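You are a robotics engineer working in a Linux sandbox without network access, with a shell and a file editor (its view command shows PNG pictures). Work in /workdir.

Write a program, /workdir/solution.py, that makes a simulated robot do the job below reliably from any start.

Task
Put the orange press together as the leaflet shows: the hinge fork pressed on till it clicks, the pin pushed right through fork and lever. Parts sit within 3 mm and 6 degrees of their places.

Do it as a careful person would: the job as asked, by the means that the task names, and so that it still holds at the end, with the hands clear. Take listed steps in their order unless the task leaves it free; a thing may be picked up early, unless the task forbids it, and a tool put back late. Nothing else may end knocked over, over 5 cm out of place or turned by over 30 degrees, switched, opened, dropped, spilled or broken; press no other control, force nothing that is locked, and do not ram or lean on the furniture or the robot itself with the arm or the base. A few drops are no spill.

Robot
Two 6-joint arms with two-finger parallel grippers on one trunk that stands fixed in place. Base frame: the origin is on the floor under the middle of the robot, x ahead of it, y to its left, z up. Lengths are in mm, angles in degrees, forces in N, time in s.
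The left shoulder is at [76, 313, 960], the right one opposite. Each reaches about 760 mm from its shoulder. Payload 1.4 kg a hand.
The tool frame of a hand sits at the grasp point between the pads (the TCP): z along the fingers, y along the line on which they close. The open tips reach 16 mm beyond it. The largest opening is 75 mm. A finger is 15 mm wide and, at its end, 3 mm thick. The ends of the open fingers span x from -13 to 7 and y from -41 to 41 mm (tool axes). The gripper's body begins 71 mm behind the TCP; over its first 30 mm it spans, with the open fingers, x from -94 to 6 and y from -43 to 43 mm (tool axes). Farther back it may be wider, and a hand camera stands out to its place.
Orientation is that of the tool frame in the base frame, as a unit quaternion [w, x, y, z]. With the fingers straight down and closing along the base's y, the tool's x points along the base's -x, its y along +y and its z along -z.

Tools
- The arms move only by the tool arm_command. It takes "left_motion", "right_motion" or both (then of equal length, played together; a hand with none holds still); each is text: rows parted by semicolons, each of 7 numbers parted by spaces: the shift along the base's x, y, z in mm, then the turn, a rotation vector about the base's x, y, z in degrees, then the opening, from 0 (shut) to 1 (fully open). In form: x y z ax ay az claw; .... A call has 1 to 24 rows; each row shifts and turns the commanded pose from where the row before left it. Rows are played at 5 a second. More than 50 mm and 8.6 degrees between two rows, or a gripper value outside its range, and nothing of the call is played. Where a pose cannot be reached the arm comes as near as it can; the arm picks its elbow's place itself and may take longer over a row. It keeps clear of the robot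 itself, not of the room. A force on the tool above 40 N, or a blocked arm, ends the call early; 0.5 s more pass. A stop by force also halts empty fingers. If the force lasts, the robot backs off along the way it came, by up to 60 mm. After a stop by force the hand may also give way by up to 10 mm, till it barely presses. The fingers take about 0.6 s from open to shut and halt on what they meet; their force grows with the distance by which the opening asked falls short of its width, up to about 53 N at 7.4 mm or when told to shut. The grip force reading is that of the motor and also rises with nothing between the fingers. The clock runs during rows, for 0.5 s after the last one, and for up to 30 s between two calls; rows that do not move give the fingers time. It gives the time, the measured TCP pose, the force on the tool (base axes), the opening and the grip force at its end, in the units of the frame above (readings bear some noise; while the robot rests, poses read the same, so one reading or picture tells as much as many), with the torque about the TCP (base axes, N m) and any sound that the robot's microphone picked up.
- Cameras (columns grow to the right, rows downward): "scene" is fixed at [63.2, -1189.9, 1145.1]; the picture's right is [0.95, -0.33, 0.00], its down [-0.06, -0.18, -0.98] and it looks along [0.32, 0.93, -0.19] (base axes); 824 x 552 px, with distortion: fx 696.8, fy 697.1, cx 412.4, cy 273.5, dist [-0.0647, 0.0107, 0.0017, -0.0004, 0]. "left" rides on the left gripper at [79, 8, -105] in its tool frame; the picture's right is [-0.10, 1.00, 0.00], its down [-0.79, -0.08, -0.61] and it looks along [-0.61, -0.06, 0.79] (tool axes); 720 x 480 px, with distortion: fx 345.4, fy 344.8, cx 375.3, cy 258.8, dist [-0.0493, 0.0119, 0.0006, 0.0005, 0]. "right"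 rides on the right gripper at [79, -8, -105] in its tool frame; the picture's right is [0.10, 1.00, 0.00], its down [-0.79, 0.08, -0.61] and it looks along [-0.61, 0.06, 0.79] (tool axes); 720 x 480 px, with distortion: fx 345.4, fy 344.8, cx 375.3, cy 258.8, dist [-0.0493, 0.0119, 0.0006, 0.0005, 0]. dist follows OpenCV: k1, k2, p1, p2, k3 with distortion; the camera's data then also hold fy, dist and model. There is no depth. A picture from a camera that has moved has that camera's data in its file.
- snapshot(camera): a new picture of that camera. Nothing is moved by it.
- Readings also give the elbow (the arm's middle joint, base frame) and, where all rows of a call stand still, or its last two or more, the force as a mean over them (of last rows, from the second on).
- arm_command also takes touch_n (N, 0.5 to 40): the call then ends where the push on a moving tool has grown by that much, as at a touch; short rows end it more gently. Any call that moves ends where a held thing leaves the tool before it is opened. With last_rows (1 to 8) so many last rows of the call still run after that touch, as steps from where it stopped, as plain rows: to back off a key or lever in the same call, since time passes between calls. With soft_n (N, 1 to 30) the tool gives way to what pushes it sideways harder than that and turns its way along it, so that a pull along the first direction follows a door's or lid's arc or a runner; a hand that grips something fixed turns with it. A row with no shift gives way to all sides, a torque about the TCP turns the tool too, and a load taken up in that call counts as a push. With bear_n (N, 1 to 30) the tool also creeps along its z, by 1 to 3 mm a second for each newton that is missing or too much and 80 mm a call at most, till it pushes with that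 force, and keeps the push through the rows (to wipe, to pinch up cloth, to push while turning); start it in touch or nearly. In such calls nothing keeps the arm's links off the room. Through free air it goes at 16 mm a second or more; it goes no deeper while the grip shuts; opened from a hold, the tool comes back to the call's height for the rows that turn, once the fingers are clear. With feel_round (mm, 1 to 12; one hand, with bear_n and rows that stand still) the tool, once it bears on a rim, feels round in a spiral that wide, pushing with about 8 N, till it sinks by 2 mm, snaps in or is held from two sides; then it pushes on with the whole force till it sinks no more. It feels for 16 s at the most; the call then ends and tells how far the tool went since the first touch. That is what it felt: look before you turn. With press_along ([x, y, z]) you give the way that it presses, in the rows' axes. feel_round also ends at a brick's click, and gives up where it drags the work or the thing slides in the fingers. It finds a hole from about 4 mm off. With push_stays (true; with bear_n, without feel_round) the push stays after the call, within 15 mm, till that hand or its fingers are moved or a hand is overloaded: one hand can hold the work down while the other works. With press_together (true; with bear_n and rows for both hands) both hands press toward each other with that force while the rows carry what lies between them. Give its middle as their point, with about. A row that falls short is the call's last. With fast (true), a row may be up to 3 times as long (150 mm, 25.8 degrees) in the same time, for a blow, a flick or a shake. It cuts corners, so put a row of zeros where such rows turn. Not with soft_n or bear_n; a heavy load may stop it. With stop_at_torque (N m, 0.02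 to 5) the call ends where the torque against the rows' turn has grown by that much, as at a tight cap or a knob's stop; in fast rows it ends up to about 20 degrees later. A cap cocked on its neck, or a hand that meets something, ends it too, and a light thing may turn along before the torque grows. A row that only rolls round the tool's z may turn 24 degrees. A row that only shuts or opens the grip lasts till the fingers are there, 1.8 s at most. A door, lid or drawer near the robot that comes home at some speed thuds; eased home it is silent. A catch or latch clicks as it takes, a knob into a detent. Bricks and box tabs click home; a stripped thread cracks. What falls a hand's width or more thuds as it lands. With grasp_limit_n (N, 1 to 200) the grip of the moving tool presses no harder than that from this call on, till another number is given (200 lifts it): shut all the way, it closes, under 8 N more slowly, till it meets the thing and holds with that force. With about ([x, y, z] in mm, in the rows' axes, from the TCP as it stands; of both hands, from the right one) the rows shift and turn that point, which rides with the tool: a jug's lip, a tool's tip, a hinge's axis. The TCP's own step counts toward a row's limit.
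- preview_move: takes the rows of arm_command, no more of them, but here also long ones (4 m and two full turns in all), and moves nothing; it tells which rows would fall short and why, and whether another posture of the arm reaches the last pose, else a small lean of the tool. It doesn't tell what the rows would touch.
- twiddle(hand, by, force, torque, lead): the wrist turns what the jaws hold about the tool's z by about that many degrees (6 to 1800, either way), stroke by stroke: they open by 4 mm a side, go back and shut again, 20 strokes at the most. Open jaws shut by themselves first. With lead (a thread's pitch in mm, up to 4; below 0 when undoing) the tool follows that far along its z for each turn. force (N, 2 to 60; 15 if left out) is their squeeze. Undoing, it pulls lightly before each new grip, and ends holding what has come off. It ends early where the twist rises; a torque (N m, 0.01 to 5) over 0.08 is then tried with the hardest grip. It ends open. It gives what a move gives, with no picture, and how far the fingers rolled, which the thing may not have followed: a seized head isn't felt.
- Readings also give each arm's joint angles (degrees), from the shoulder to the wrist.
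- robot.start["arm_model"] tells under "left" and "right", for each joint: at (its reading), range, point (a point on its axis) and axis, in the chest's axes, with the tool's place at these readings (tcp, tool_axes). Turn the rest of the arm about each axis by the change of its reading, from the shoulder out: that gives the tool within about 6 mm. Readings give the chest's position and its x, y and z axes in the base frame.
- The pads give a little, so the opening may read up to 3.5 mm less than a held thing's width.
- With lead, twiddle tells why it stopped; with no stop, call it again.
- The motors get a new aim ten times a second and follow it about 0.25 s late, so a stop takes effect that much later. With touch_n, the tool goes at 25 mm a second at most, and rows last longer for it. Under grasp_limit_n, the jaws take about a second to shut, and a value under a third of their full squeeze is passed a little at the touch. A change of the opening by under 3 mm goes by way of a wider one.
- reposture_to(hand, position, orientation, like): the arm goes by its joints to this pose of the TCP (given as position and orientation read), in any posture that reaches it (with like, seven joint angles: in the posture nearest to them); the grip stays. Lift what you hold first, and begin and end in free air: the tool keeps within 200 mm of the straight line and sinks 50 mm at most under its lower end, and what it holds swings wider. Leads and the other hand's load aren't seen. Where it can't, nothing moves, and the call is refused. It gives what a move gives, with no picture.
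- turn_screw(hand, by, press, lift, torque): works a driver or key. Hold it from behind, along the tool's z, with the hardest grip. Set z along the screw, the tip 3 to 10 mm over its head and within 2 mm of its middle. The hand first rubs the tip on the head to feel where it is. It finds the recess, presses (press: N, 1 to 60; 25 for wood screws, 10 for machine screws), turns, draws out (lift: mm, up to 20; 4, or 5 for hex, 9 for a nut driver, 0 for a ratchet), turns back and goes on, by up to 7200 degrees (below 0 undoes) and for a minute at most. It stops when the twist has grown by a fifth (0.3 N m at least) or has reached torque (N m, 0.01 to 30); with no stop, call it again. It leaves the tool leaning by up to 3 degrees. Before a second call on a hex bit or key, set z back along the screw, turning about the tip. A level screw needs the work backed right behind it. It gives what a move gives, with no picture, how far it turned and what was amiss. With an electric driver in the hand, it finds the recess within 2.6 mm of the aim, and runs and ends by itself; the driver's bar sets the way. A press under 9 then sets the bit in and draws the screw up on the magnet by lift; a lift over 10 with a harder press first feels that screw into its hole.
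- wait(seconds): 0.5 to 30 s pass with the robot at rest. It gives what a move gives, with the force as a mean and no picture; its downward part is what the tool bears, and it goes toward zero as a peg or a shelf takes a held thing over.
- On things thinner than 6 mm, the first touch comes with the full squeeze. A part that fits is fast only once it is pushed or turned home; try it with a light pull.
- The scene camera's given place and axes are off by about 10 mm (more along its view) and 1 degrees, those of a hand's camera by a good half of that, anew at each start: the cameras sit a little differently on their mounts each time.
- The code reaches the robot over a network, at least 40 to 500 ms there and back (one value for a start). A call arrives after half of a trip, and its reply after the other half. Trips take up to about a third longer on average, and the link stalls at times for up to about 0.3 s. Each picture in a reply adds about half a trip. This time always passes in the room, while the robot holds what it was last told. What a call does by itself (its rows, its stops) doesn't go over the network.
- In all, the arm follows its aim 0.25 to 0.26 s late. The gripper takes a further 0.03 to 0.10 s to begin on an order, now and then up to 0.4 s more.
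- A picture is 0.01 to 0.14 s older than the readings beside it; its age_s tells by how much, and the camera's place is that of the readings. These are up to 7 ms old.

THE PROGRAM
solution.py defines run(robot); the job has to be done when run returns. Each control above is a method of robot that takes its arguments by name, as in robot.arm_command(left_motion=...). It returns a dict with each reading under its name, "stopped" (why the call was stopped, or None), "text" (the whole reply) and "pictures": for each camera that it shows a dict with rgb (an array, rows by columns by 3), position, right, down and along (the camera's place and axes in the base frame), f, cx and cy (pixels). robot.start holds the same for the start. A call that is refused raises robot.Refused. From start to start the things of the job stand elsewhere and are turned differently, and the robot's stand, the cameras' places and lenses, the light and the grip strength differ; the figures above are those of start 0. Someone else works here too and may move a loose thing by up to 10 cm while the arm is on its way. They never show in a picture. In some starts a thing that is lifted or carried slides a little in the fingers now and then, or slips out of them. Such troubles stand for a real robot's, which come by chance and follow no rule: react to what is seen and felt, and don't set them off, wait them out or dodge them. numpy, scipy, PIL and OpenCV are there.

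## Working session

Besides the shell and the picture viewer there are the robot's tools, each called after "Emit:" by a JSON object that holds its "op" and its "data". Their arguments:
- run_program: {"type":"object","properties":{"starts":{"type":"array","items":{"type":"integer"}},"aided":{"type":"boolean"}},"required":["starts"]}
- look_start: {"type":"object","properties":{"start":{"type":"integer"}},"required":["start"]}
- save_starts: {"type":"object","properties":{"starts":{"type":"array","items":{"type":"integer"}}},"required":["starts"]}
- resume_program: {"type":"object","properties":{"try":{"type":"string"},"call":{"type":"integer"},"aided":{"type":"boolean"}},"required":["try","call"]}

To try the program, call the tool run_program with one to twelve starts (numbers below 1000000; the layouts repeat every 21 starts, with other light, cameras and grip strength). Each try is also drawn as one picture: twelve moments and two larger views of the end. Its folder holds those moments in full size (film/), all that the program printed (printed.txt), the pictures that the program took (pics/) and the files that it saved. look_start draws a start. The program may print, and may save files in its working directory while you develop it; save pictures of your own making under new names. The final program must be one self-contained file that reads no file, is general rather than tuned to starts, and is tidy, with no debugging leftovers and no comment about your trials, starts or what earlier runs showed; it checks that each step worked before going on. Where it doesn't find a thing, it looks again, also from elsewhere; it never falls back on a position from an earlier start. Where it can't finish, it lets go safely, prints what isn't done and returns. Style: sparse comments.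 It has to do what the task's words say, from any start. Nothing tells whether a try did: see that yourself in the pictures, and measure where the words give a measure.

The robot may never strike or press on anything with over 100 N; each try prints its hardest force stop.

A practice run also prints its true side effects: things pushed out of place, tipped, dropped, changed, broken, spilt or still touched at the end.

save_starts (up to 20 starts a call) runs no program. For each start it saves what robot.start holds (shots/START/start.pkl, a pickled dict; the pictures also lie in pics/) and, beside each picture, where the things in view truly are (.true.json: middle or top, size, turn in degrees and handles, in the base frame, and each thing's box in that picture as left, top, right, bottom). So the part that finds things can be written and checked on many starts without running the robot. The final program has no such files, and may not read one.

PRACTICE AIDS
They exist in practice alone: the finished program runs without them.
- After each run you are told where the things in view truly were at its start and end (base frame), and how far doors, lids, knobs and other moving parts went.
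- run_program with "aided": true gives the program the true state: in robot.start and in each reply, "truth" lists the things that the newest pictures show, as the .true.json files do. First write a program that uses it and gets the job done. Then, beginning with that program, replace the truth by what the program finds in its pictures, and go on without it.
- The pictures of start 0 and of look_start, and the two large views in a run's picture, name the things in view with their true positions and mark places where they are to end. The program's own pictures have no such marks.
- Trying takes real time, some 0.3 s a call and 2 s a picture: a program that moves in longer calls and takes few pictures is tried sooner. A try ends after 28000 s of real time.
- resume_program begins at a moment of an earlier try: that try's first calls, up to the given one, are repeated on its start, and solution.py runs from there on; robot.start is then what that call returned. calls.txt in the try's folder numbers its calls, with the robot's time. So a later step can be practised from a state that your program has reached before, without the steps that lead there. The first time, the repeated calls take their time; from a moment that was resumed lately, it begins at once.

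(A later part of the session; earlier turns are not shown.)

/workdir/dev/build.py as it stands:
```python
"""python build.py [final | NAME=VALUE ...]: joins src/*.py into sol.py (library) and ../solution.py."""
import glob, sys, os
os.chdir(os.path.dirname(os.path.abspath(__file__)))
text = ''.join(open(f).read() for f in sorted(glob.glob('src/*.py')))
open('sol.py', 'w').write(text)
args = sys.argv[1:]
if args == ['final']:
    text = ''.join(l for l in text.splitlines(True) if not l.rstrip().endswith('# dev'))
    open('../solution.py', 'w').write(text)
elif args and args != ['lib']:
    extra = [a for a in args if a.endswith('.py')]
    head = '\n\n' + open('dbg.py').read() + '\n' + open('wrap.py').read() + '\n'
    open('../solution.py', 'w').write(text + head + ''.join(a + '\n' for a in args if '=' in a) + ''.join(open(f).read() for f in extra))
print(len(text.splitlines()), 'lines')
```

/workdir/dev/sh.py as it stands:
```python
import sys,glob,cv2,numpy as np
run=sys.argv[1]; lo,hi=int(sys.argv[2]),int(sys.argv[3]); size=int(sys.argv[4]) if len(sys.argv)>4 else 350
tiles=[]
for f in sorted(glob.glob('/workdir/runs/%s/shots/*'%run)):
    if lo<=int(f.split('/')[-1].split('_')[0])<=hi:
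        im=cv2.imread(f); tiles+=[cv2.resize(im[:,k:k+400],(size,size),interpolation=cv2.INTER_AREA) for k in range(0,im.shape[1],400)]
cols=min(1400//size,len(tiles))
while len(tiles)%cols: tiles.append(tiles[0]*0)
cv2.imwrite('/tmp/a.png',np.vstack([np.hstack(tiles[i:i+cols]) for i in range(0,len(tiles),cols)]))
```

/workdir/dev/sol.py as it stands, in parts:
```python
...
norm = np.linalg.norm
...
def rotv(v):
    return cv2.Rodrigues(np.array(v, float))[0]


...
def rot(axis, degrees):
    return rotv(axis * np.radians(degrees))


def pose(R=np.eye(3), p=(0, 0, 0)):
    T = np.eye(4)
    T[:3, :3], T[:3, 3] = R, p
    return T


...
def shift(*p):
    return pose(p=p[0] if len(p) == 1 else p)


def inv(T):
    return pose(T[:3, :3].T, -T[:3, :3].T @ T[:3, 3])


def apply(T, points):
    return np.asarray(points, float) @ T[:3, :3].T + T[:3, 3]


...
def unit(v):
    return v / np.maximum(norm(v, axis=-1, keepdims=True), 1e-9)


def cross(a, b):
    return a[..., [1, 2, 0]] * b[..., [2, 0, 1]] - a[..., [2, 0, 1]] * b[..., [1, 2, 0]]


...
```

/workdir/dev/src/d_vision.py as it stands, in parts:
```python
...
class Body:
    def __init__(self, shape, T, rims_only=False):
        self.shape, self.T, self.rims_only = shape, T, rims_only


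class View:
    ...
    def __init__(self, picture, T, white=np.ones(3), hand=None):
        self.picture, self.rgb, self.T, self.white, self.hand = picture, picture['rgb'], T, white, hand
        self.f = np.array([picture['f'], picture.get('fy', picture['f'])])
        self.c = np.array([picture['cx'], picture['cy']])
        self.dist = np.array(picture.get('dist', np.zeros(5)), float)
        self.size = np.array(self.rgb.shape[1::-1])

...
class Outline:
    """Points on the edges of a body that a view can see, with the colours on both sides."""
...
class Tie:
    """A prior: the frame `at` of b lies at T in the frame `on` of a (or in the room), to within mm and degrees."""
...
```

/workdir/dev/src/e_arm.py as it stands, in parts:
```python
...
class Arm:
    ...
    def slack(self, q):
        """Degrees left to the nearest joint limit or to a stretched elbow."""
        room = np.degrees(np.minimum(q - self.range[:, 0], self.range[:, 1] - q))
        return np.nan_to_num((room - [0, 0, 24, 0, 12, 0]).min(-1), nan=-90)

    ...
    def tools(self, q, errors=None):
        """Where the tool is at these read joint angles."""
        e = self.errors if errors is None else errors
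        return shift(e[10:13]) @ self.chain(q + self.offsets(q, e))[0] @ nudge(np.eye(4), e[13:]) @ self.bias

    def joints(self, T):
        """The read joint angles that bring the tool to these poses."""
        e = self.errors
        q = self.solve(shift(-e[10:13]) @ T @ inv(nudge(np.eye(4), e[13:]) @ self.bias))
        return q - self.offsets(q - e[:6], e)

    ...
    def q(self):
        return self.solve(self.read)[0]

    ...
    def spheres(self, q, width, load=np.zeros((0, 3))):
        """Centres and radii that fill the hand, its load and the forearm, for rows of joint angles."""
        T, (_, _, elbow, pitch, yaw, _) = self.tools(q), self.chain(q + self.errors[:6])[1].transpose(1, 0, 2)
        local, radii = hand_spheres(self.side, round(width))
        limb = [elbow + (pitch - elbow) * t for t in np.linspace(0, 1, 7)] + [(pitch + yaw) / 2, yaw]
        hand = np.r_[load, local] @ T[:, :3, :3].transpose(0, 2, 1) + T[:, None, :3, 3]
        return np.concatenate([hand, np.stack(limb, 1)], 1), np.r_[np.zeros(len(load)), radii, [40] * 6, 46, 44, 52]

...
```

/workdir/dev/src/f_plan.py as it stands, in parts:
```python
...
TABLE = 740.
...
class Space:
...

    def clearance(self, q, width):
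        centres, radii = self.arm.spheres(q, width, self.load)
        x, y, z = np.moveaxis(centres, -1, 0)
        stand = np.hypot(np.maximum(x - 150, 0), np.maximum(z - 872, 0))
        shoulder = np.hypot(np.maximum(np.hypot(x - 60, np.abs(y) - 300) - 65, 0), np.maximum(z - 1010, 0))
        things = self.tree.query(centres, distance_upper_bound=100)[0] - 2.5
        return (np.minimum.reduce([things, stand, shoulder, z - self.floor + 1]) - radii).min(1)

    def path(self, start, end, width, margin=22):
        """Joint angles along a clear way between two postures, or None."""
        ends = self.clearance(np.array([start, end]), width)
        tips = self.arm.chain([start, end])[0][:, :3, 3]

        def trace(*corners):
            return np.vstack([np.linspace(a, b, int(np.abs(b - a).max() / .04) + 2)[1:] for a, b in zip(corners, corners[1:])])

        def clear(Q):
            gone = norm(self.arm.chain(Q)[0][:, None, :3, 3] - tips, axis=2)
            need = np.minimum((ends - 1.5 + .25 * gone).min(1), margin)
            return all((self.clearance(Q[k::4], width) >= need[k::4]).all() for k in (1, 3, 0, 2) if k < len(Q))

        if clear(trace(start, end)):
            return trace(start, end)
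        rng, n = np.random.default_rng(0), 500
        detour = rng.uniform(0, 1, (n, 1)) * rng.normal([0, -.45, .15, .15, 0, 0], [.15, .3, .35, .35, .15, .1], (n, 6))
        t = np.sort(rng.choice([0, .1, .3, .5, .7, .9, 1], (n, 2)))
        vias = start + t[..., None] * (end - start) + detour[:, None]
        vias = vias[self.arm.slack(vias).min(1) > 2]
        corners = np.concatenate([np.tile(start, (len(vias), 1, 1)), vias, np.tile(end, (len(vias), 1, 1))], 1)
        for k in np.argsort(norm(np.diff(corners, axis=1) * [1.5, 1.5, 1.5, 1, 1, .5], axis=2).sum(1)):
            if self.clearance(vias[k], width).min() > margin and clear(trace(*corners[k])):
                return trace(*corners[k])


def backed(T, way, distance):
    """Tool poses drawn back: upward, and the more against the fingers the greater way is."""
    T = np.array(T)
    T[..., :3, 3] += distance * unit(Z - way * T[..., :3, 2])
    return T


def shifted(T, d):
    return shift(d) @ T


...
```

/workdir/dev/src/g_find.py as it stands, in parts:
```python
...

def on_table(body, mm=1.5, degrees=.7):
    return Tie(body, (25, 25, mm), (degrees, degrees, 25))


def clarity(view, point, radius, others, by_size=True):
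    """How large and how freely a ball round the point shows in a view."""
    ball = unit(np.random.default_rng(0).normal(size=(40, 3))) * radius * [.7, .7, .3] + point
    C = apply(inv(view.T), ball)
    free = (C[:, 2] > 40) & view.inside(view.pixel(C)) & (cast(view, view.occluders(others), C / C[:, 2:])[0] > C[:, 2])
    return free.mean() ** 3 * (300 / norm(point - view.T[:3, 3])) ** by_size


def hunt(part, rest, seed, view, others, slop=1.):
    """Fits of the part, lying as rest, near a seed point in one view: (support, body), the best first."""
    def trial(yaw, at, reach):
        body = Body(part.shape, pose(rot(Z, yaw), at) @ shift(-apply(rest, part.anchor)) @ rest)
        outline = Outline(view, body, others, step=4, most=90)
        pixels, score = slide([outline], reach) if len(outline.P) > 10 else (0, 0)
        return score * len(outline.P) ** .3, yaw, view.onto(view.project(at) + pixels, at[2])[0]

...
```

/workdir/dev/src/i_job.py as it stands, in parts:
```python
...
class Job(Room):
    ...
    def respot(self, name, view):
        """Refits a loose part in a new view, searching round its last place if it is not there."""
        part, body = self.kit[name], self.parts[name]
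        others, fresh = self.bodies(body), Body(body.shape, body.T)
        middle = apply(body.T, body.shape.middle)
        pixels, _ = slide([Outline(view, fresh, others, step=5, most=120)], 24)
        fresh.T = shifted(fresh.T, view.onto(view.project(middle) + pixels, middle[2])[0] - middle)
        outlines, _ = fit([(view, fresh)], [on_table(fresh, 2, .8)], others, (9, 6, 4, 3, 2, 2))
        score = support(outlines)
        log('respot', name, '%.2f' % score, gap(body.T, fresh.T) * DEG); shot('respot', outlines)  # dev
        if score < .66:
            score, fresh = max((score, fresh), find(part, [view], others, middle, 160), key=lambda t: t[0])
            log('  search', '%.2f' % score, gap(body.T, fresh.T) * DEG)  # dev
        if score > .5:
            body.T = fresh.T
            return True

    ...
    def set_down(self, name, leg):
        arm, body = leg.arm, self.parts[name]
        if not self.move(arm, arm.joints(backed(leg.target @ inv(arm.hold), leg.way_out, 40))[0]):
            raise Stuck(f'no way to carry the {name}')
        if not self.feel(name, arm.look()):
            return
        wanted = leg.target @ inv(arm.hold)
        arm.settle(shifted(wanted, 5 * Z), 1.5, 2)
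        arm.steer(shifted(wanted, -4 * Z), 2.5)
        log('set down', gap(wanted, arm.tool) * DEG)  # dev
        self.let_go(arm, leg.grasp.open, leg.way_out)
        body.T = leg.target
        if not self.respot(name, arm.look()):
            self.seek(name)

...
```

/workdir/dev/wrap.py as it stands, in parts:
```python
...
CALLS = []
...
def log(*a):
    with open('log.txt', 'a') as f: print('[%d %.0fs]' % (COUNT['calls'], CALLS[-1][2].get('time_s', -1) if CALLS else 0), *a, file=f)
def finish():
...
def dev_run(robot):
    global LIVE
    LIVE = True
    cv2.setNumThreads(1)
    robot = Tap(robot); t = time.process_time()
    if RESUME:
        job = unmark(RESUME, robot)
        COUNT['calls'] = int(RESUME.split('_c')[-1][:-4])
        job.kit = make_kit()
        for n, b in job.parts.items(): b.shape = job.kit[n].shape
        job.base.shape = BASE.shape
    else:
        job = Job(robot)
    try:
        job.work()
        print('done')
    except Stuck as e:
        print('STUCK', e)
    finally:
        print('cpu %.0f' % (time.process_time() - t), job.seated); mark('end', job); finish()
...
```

View /tmp/a.png

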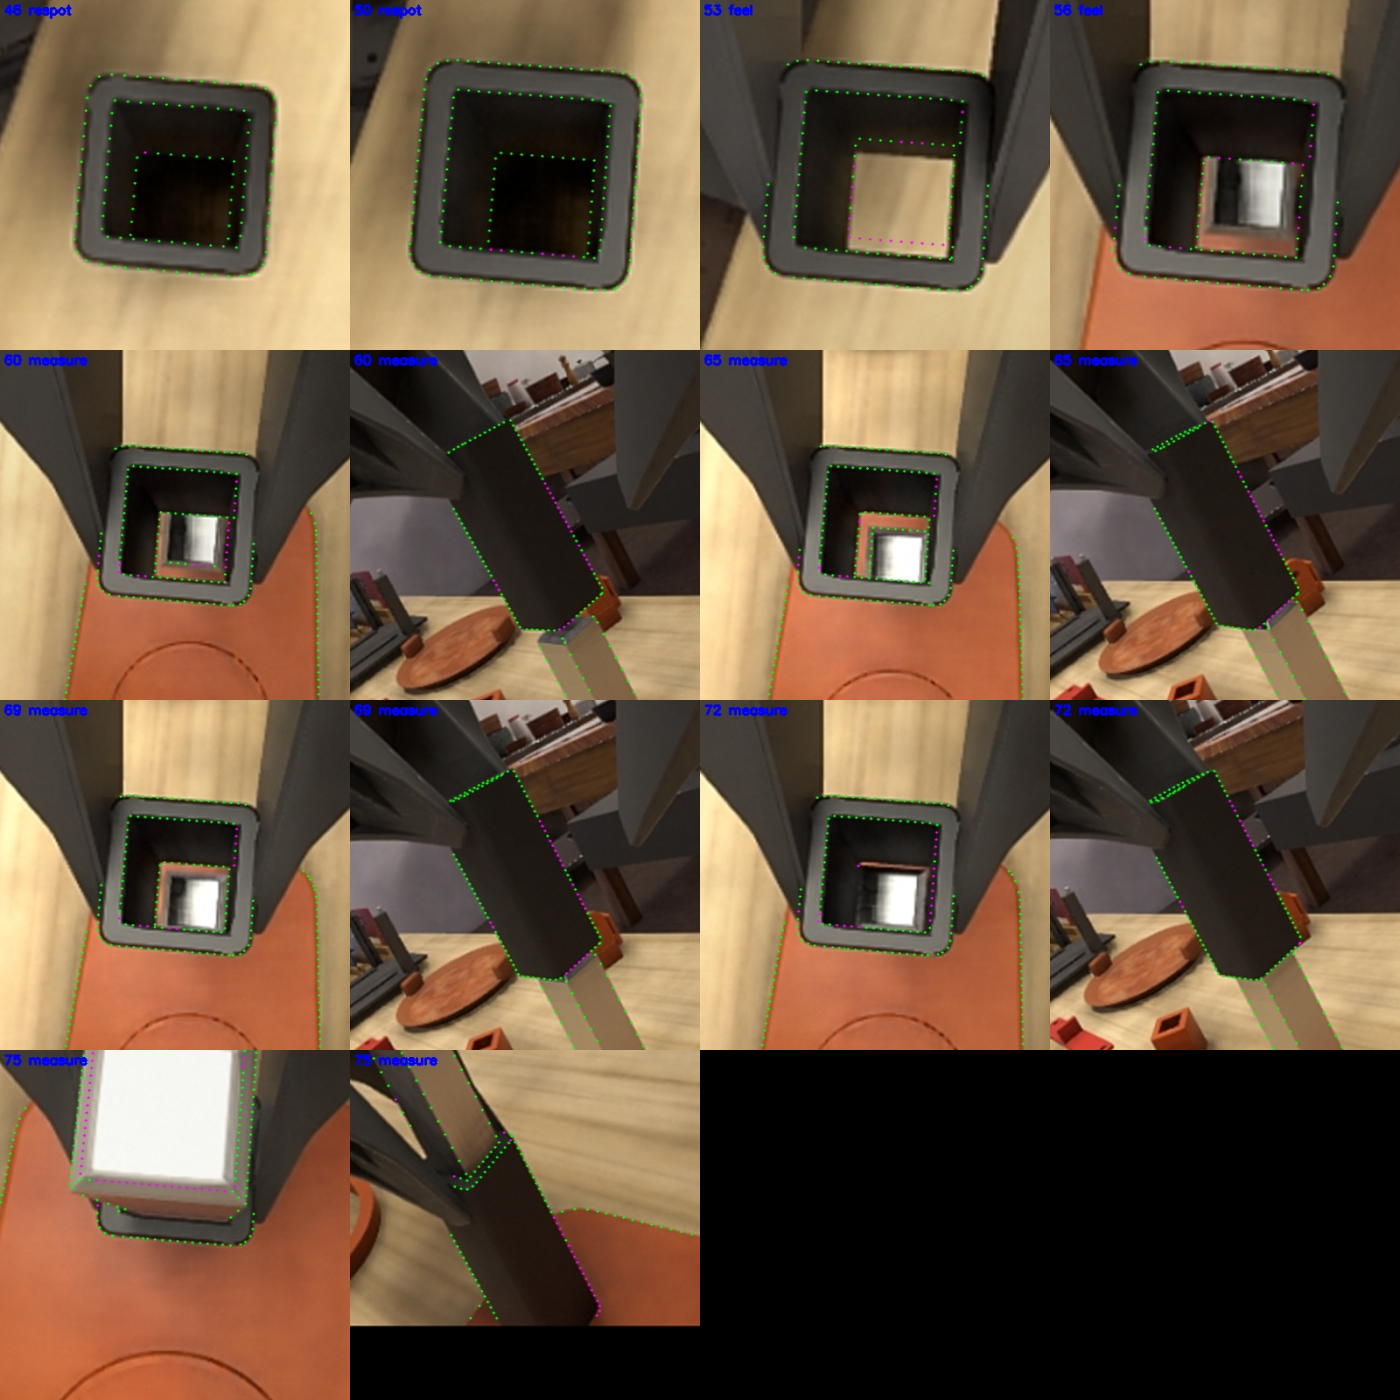

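```bash
cd /workdir/dev; python - <<'EOF'
p='/workdir/dev/src/f_plan.py'
s=open(p).read()
a=s.index("    def clearance(self"); b=s.index("def backed(")
s=s[:a]+'''    def clearance(self, q, width):
        """For each row of joint angles, up to 40 mm."""
        centres, radii = self.arm.spheres(q, width, self.load)
        x, y, z = np.moveaxis(centres, -1, 0)
        stand = np.hypot(np.maximum(x - 150, 0), np.maximum(z - 872, 0))
        shoulder = np.hypot(np.maximum(np.hypot(x - 60, np.abs(y) - 300) - 65, 0), np.maximum(z - 1010, 0))
        room = np.minimum.reduce([stand, shoulder, z - self.floor + 1])
        for pick, bound in ((radii == 0, 43), (radii > 0, 95)):
            room[:, pick] = np.minimum(room[:, pick], self.tree.query(centres[:, pick], eps=.1, distance_upper_bound=bound)[0] - 2.5)
        return np.minimum((room - radii).min(1), 40)

    def escape(self, q, width, margin):
        """Joint angles along a short straight way from a tight place into free air."""
        T, here = self.arm.tools(q[None])[0], self.clearance(q[None], width)[0]
        best, inward = (here, q[None]), unit((self.arm.point[0] - T[:3, 3]) * [1, 1, 0])
        for way in (Z, Z - T[:3, 2], -T[:3, 2], Z + inward, Z + T[:3, 0], inward, T[:3, 0]) if here < margin else ():
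            Q = self.arm.joints(np.array([shifted(T, unit(way) * d) for d in np.arange(0, 130, 9.)]))
            Q = Q[np.minimum.accumulate(self.arm.slack(Q)) > min(1, self.arm.slack(q) - 1)]
            if len(Q):
                room = self.clearance(Q, width)
                room = np.minimum(room, margin) * (np.minimum.accumulate(room) > min(here - 1.5, 5)) - .05 * np.arange(len(Q))
                best = max(best, (room.max(), Q[:room.argmax() + 1]), key=lambda b: b[0])
        return best[1]

    def path(self, start, end, width, margin=24):
        """Joint angles along a clear way between two postures, or None."""
        def trace(*corners):
            return np.vstack([np.linspace(a, b, int(np.abs(b - a).max() / .04) + 2)[1:] for a, b in zip(corners, corners[1:])])

        def clear(Q):
            return all(self.clearance(Q[k::6], width).min() >= need for k in (2, 5, 0, 3, 1, 4) if k < len(Q))

        if not np.isfinite(end).all():
            return None
        need = min(*self.clearance(np.array([start, end]), width), margin) - 2
        if np.abs(end - start).max() < .25 and clear(trace(start, end)):
            return trace(start, end)
        out, back = self.escape(start, width, margin), self.escape(end, width, margin)[::-1]
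        start, end = out[-1], back[0]
        need = max(min(*self.clearance(np.array([start, end]), width), margin) - 4, 4)
        rng, n = np.random.default_rng(0), 300
        detour = rng.uniform(0, 1, (n, 1)) * rng.normal([0, -.45, .15, .15, 0, 0], [.15, .3, .35, .35, .15, .1], (n, 6))
        detour[0] = 0
        vias = start + np.sort(rng.choice([0, .1, .3, .5, .7, .9, 1], (n, 2)))[..., None] * (end - start) + detour[:, None]
        vias = vias[self.arm.slack(vias).min(1) > min(2, *self.arm.slack(np.array([start, end]))) - .1]
        corners = np.concatenate([np.tile(start, (len(vias), 1, 1)), vias, np.tile(end, (len(vias), 1, 1))], 1)
        for k in np.argsort(norm(np.diff(corners, axis=1) * [1.5, 1.5, 1.5, 1, 1, .5], axis=2).sum(1)):
            if self.clearance(vias[k], width).min() > need and clear(trace(*corners[k])):
                return np.vstack([out, out[-1:], trace(*corners[k]), back[:1], back])


'''+s[b:]
open(p,'w').write(s)
p='/workdir/dev/src/g_find.py'
s=open(p).read()
s=s.replace('''    return Tie(body, (25, 25, mm), (degrees, degrees, 25))''','''    """Ties a body to lying on the table, on the face that is now the lowest."""
    s, T = body.shape, body.T
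    down = T[:3, :3] @ s.N[np.argmin(s.N @ T[2, :3])]
    flat = pose(rotv(cross(down, -Z)) @ T[:3, :3], T[:3, 3])
    flat = shift(0, 0, TABLE - apply(flat, s.V)[:, 2].min()) @ flat
    return Tie(body, (25, 25, mm), (degrees, degrees, 25), T=flat)''')
open(p,'w').write(s)
EOF
python - <<'EOF'
p='/workdir/dev/src/g_find.py'
s=open(p).read()
a=s.index("def on_table("); b=s.index("def clarity(")
s=s[:a]+'''def on_table(body, mm=1.5, degrees=.7):
    """Ties a body to the table's height and to lying as body.rest has it."""
    turn = (body.T @ inv(body.rest))[:3, :3]
    yaw = np.degrees(np.arctan2(turn[1, 0] - turn[0, 1], turn[0, 0] + turn[1, 1]))
    flat = pose(rot(Z, yaw) @ body.rest[:3, :3], (*body.T[:2, 3], TABLE + body.rest[2, 3]))
    return Tie(body, (25, 25, mm), (degrees, degrees, 25), T=flat)


'''+s[b:]
s=s.replace("            body = Body(part.shape, pose(rot(Z, yaw), at) @ shift(-apply(rest, part.anchor)) @ rest)\n            reaches","            body = placed(yaw, at)\n            reaches")
s=s.replace('''    def trial(yaw, at, reach):
        body = Body(part.shape, pose(rot(Z, yaw), at) @ shift(-apply(rest, part.anchor)) @ rest)
        outline = Outline(view, body, others, step=4, most=90)''','''    def placed(yaw, at):
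        return Body(part.shape, pose(rot(Z, yaw), at) @ shift(-apply(rest, part.anchor)) @ rest, rest)

    def trial(yaw, at, reach):
        outline = Outline(view, placed(yaw, at), others, step=4, most=90)''')
open(p,'w').write(s)
p='/workdir/dev/src/d_vision.py'
s=open(p).read()
s=s.replace('''    def __init__(self, shape, T, rims_only=False):
        self.shape, self.T, self.rims_only = shape, T, rims_only''','''    def __init__(self, shape, T, rest=np.eye(4), rims_only=False):
        self.shape, self.T, self.rest, self.rims_only = shape, T, rest, rims_only''')
open(p,'w').write(s)
p='/workdir/dev/src/i_job.py'
s=open(p).read()
s=s.replace("Body(body.shape, body.T)","Body(body.shape, body.T, body.rest)").replace("            body.T = fresh.T\n","            body.T, body.rest = fresh.T, fresh.rest\n").replace("        body.T = leg.target\n","        body.T, body.rest = leg.target, self.kit[name].rests[0]\n")
open(p,'w').write(s)
p='/workdir/dev/wrap.py'
s=open(p).read()
s=s.replace("for n, b in job.parts.items(): b.shape = job.kit[n].shape","for n, b in job.parts.items(): b.shape = job.kit[n].shape; b.rest = getattr(b, 'rest', job.kit[n].rests[0])")
s=s.replace("CALLS[-1][2].get('time_s', -1) if CALLS else 0","next((c[2]['time_s'] for c in CALLS[::-1] if 'time_s' in c[2]), 0)")
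open(p,'w').write(s)
EOF
ls ../runs/011_start1/marks | head -5; python build.py "RESUME='/workdir/runs/011_start1/marks/003_plan_ring_c78.pkl'"
```

```text
000_survey_c44.pkl
001_plan_sleeve_c44.pkl
002_hover_sleeve_c58.pkl
003_plan_ring_c78.pkl
004_plan_ring_c80.pkl
1617 lines
```

Emit:
{"op": "resume_program", "data": {"try": "011_start1", "call": 78}}

```text
start 1: the program ran to its end; ended at 383 s after 132 calls; force stops 0; side effects: none; picture: runs/012_start1/film.png
truly, at the start (base frame, mm): column sleeve middle [254.0, -203.0, 777.0], turned 14.0 degrees; ring bracket middle [468.0, -287.0, 757.0], turned -135.0 degrees; juice funnel middle [622.0, 306.0, 771.0], turned 6.0 degrees; cone strainer middle [316.0, 342.0, 765.0], turned -29.0 degrees; press lever middle [388.0, 176.0, 774.0], turned 162.0 degrees; hinge pin middle [279.0, -75.0, 749.0], turned 5.0 degrees; hinge fork middle [265.0, -349.0, 768.0], turned 167.0 degrees; orange press base middle [465.0, -48.0, 812.0], turned -90.0 degrees; orange press leaflet middle [699.0, 26.0, 873.0], turned -89.0 degrees; clay griddle middle [340.0, -530.0, 755.0], turned -70.0 degrees
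truly, at the end (base frame, mm): column sleeve middle [465.0, -110.0, 793.0], turned -179.0 degrees; ring bracket middle [465.0, -54.0, 846.0], turned -90.0 degrees; juice funnel middle [465.0, -29.0, 835.0], turned -88.0 degrees; cone strainer middle [465.0, -29.0, 866.0], turned -134.0 degrees; press lever middle [388.0, 176.0, 774.0], turned 162.0 degrees; hinge pin middle [279.0, -75.0, 749.0], turned 5.0 degrees; hinge fork middle [271.0, -335.0, 755.0], turned 159.0 degrees; orange press base middle [465.0, -48.0, 812.0], turned -90.0 degrees; pot frame middle [525.0, -510.0, 750.0], turned -90.0 degrees; clay griddle middle [340.0, -530.0, 755.0], turned -70.0 degrees; orange press leaflet middle [699.0, 26.0, 873.0], turned -89.0 degrees
STUCK the fork was not found
cpu 42 ['sleeve', 'ring', 'funnel', 'strainer']
```

```bash
cd /workdir/runs/012_start1; cut -c1-230 log.txt; python /workdir/dev/sh.py 012_start1 175 300 280
```

```text
[78 0s] leg ring right hops 1 cost 1.6 grasp [-0. -1. -0.] [-0.3 -0.  -0.9] 0.0 0.0
[83 183s] respot ring 0.93 [ 0.3 -2.3 -2.   0.   0.3 -0. ]
[83 183s] take miss [-20.2   3.3 -49.6   0.1   0.   -0.2]
[89 189s] respot ring 0.89 [-0.1  0.8 -1.2  0.1 -0.   0. ]
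[89 189s] take miss [ 1.   0.1 -0.6 -0.   0.2  0.2]
[90 191s] gripped 29.6 50.6
[92 193s] feel ring 0.90 [-0.2 -0.2  0.4  0.2  0.2 -0.3]
[94 198s] feel ring 0.83 [-0.5 -0.   0.5 -0.   0.  -0. ]
[98 205s] measure 0.98/199 0.69/93 0.87/229 0.95/209 0.40/88 0.88/273 [-0.2 -1.2  0.7 -0.2 -0.1 -0.2] [ 0.3 -0.3 -1.6 -0.1  0.  -0.1]
[103 209s] measure 0.96/173 0.72/101 0.86/230 0.95/193 0.42/88 0.90/279 [ 0.1 -0.1 -0.  -0.  -0.   0.1] [-0.1  0.  -0.3  0.  -0.1 -0. ]
[103 209s] poised 0.6 0.7 [0.2 0.6 0. ] [-0.1 -0.  -0.2]
[104 211s] entered by reading (45.79944563974777, array([-0.2, -1.3,  0. ])) [ 1.2  0.4 -0.9]
[106 211s] measure 0.96/191 0.72/106 0.86/230 0.96/181 0.44/88 0.87/287 [-0.3 -0.4 -0.   0.1 -0.  -0. ] [-0.1  0.  -0.1  0.  -0.  -0. ]
[106 211s] entered -10.4 [ 0.4 -0.4  0. ]
[107 214s] home by reading 5 None (1.1955662602276789, array([-1. ,  0.4,  0. ])) [0.2 0.7 2.5] 
[109 214s] measure 0.94/291 0.61/73 0.78/125 0.98/123 0.27/55 0.90/307 [-0.3  1.4  0.7 -0.1  0.   0.2] [ 0.1  0.2  0.1 -0.1  0.   0. ]
[109 214s] home 1.6 [ 0.2 -0.5  0. ]
[112 220s] leg funnel left hops 1 cost 0.2 grasp [ 0.3  0.9 -0. ] [ 0.3 -0.1 -0.9] 0.0 0.0
[115 231s] respot funnel 0.83 [ 3.2  0.3  0.4 -0.  -0.4  1.8]
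[115 231s] take miss [-18.4   1.7 -55.9  -0.6  -0.4  -0.1]
[119 235s] respot funnel 0.79 [-0.6  0.1 -0.2  0.1 -0.4  3.7]
[119 235s] take miss [-0.8  0.4  0.3  0.1 -0.2  0. ]
[120 236s] gripped 1.8 51.4
[122 239s] feel funnel 0.75 [-1.2 -1.   1.2 -1.2 -0.3 -0.2]
[124 244s] feel funnel 0.83 [-0.1 -0.1  0.2 -0.2 -0.1 -0.2]
[128 253s] measure 0.90/44 0.00/0 0.95/207 0.81/397 0.97/195 0.32/30 0.87/262 0.83/173 [ 0.2 -0.9 -1.8  0.2  0.   0.2] [ 0.7 -1.2 -1.8 -0.4  0.1 -0. ]
[132 256s] measure 0.93/44 0.00/0 0.92/221 0.82/394 0.97/192 0.25/30 0.87/260 0.84/174 [-0.9 -1.2 -0.6 -0.   0.1 -0.1] [ 0.2 -0.6 -0.2  0.  -0.   0.1]
[132 256s] poised 0.5 2.4 [1.6 0.3 0. ] [ 0.  -0.1 -0.8]
[136 258s] measure 0.90/46 0.00/0 0.92/219 0.84/394 0.97/192 0.25/30 0.87/263 0.84/169 [ 0.1 -0.4  0.1  0.1 -0.  -0. ] [ 0.  -0.4 -0.4  0.  -0.   0.1]
[136 258s] poised 0.3 2.6 [0.6 0.  0. ] [-0.1  0.1  0.3]
[137 261s] entered by reading (27.307466753103313, array([-1.1,  0.3,  0. ])) [ 0.1 -0.1 -0.2]
[139 261s] measure 0.83/66 0.00/0 0.94/205 0.83/395 0.97/194 0.28/30 0.87/246 0.79/180 [0.3 0.5 0.4 0.  0.  0. ] [-0.  -0.2 -0.6  0.1 -0.1  0. ]
[139 261s] entered -7.0 [-0.8 -0.2  0. ]
[140 264s] home by reading 5 None (-0.6619230444695177, array([ 0.4, -0.5,  0. ])) [ 2.1 -1.3  2.7] 
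[142 264s] measure 0.83/112 0.00/0 0.89/104 0.85/380 0.97/193 0.26/30 0.81/140 0.89/158 [-0.2 -0.2  0.9  0.  -0.1 -0. ] [-0.2  0.1  0.4 -0.   0.  -0. ]
[142 264s] home 0.6 [ 0.5 -0.8  0. ]
[145 269s] leg strainer left hops 1 cost 2.3 grasp [0.6 0.8 0. ] [-0.4  0.3 -0.9] 0.0 0.0
[149 283s] respot strainer 0.80 [-3.4  1.4  1.2 -0.   0.1 -0.3]
[149 283s] take miss [ 25.7   2.4 -49.5   0.3  -0.1   0.2]
[155 289s] respot strainer 0.78 [ 0.1 -1.4 -0.5 -0.   0.1 -2.3]
[155 289s] take miss [ 1.7  0.4  1.3  0.2  0.2 -0.1]
[156 290s] gripped 37.3 50.9
[158 292s] feel strainer 0.83 [-3.5 -0.2  2.7  0.   4.   0.1]
[160 298s] feel strainer 0.73 [-0.1  0.  -0.2 -0.   0.4 -0.1]
[163 302s] measure 0.82/116 0.75/6 0.83/56 0.97/66 0.72/193 0.93/117 0.70/26 0.88/127 0.83/96 0.92/123 [-2.  -1.7 -3.2  0.2 -0.2  0.1] [ 0.  -0.6  1.2 -0.1 -0.2 -0.1]
[169 308s] measure 0.80/111 0.83/4 0.84/57 0.00/0 0.56/195 0.93/117 0.69/26 0.85/126 0.87/95 0.92/119 [ 0.5  0.9  0.1 -0.  -0.1  0.1] [ 0.1 -0.1 -0.1  0.  -0.   0. ]
[169 308s] poised 0.6 2.2 [ 0.1 -1.1  0. ] [ 0.4 -0.5 -0.1]
[173 310s] measure 0.79/110 0.82/6 0.81/56 0.00/0 0.58/196 0.94/116 0.74/26 0.87/127 0.88/100 0.93/121 [ 0.   0.  -0.1  0.   0.1 -0. ] [ 0.  -0.2 -0.1  0.  -0.   0. ]
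[173 310s] poised 0.5 3.3 [ 0.1 -0.7  0. ] [ 0.4 -0.3 -0.1]
[174 313s] entered by reading (20.437469145405657, array([-0.7,  0.4,  0. ])) [ 0.7 -0.8 -0.5]
[176 313s] measure 0.77/110 0.78/6 0.83/57 0.00/0 0.44/197 0.94/116 0.76/27 0.86/128 0.98/50 0.92/85 [-0.3  0.  -0.1 -0.  -0.1  0. ] [-0.  -0.2 -0.   0.   0.  -0. ]
[176 313s] entered -4.8 [-0.4 -0.4  0. ]
[177 315s] home by reading 5 None (0.37749591890951706, array([-0.6,  0.2,  0. ])) [ 2.3 -4.1  2.7] 
[179 315s] measure 0.76/119 0.69/7 0.81/57 0.95/215 0.44/58 0.93/119 0.72/25 0.87/127 0.90/90 0.81/15 [-0.1 -1.2 -0.5  0.1 -0.1 -0.1] [-0.2  0.3 -0.  -0.   0.  -0. ]
[179 315s] home 0.6 [-0.1  0.6  0. ]
[182 321s] leg fork right hops 1 cost 3.8 grasp [-1. -0. -0.] [-0.   0.3 -0.9] 0.0 0.0
[186 335s] respot fork 0.88 [ 1.5 -0.9  1.1 -0.  -0.6  0.9]
[186 335s] take miss [-17.6   1.  -51.5   0.5   0.2   0.5]
[190 338s] respot fork 0.87 [ 0.6  1.9 -0.5 -0.1  0.1  0.4]
[190 338s] take miss [-2.1  0.6  0.5  0.1  0.1  0.3]
[191 340s] gripped 35.4 50.9
[193 343s] lost fork 0.1
[196 347s] seek fork 0.46
[198 351s] seek fork 0.48
[200 355s] seek fork 0.48
[202 360s] seek fork 0.41
[204 367s] seek fork 0.34
[206 373s] seek fork 0.44
[208 378s] seek fork 0.48
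[210 383s] seek fork 0.51
```

View /tmp/a.png

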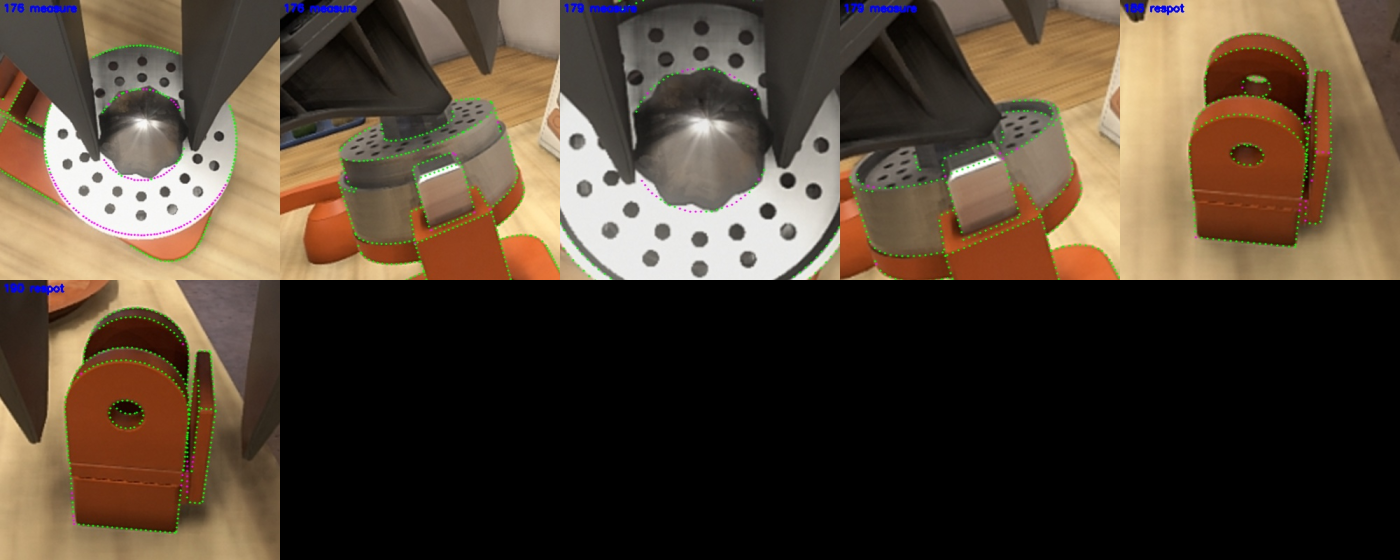

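```bash
cd /workdir/dev; ls; wc -l src/*; cat build.py; ls ../runs
```

```text
a_geo.py
b_mesh.py
build.py
c_vision.py
crops.py
dbg.py
e1.py
e2.py
e3.py
e4.py
expl_head.py
kin.py
lib.py
old
partfit.py
partfit2.py
pm.py
sh.py
shapefit.py
sol.py
src
tfind.py
tplan.py
wrap.py
x1.py
x2.py
x3.py
   94 src/a_geo.py
   95 src/b_mesh.py
  140 src/c_kit.py
  316 src/d_vision.py
  248 src/e_arm.py
  180 src/f_plan.py
  101 src/g_find.py
  149 src/h_room.py
  294 src/i_job.py
 1617 total
"""python build.py [final | NAME=VALUE ...]: joins src/*.py into sol.py (library) and ../solution.py."""
import glob, sys, os
os.chdir(os.path.dirname(os.path.abspath(__file__)))
text = ''.join(open(f).read() for f in sorted(glob.glob('src/*.py')))
open('sol.py', 'w').write(text)
args = sys.argv[1:]
if args == ['final']:
    text = ''.join(l for l in text.splitlines(True) if not l.rstrip().endswith('# dev'))
    open('../solution.py', 'w').write(text)
elif args and args != ['lib']:
    extra = [a for a in args if a.endswith('.py')]
    head = '\n\n' + open('dbg.py').read() + '\n' + open('wrap.py').read() + '\n'
    open('../solution.py', 'w').write(text + head + ''.join(a + '\n' for a in args if '=' in a) + ''.join(open(f).read() for f in extra))
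print(len(text.splitlines()), 'lines')
003_start1
004_start1
005_start1
006_start1
007_start3
008_start0
008_start1
008_start13
008_start14
008_start15
008_start16
008_start19
008_start4
009_start0
009_start14
009_start19
010_start1
011_start1
012_start1
```

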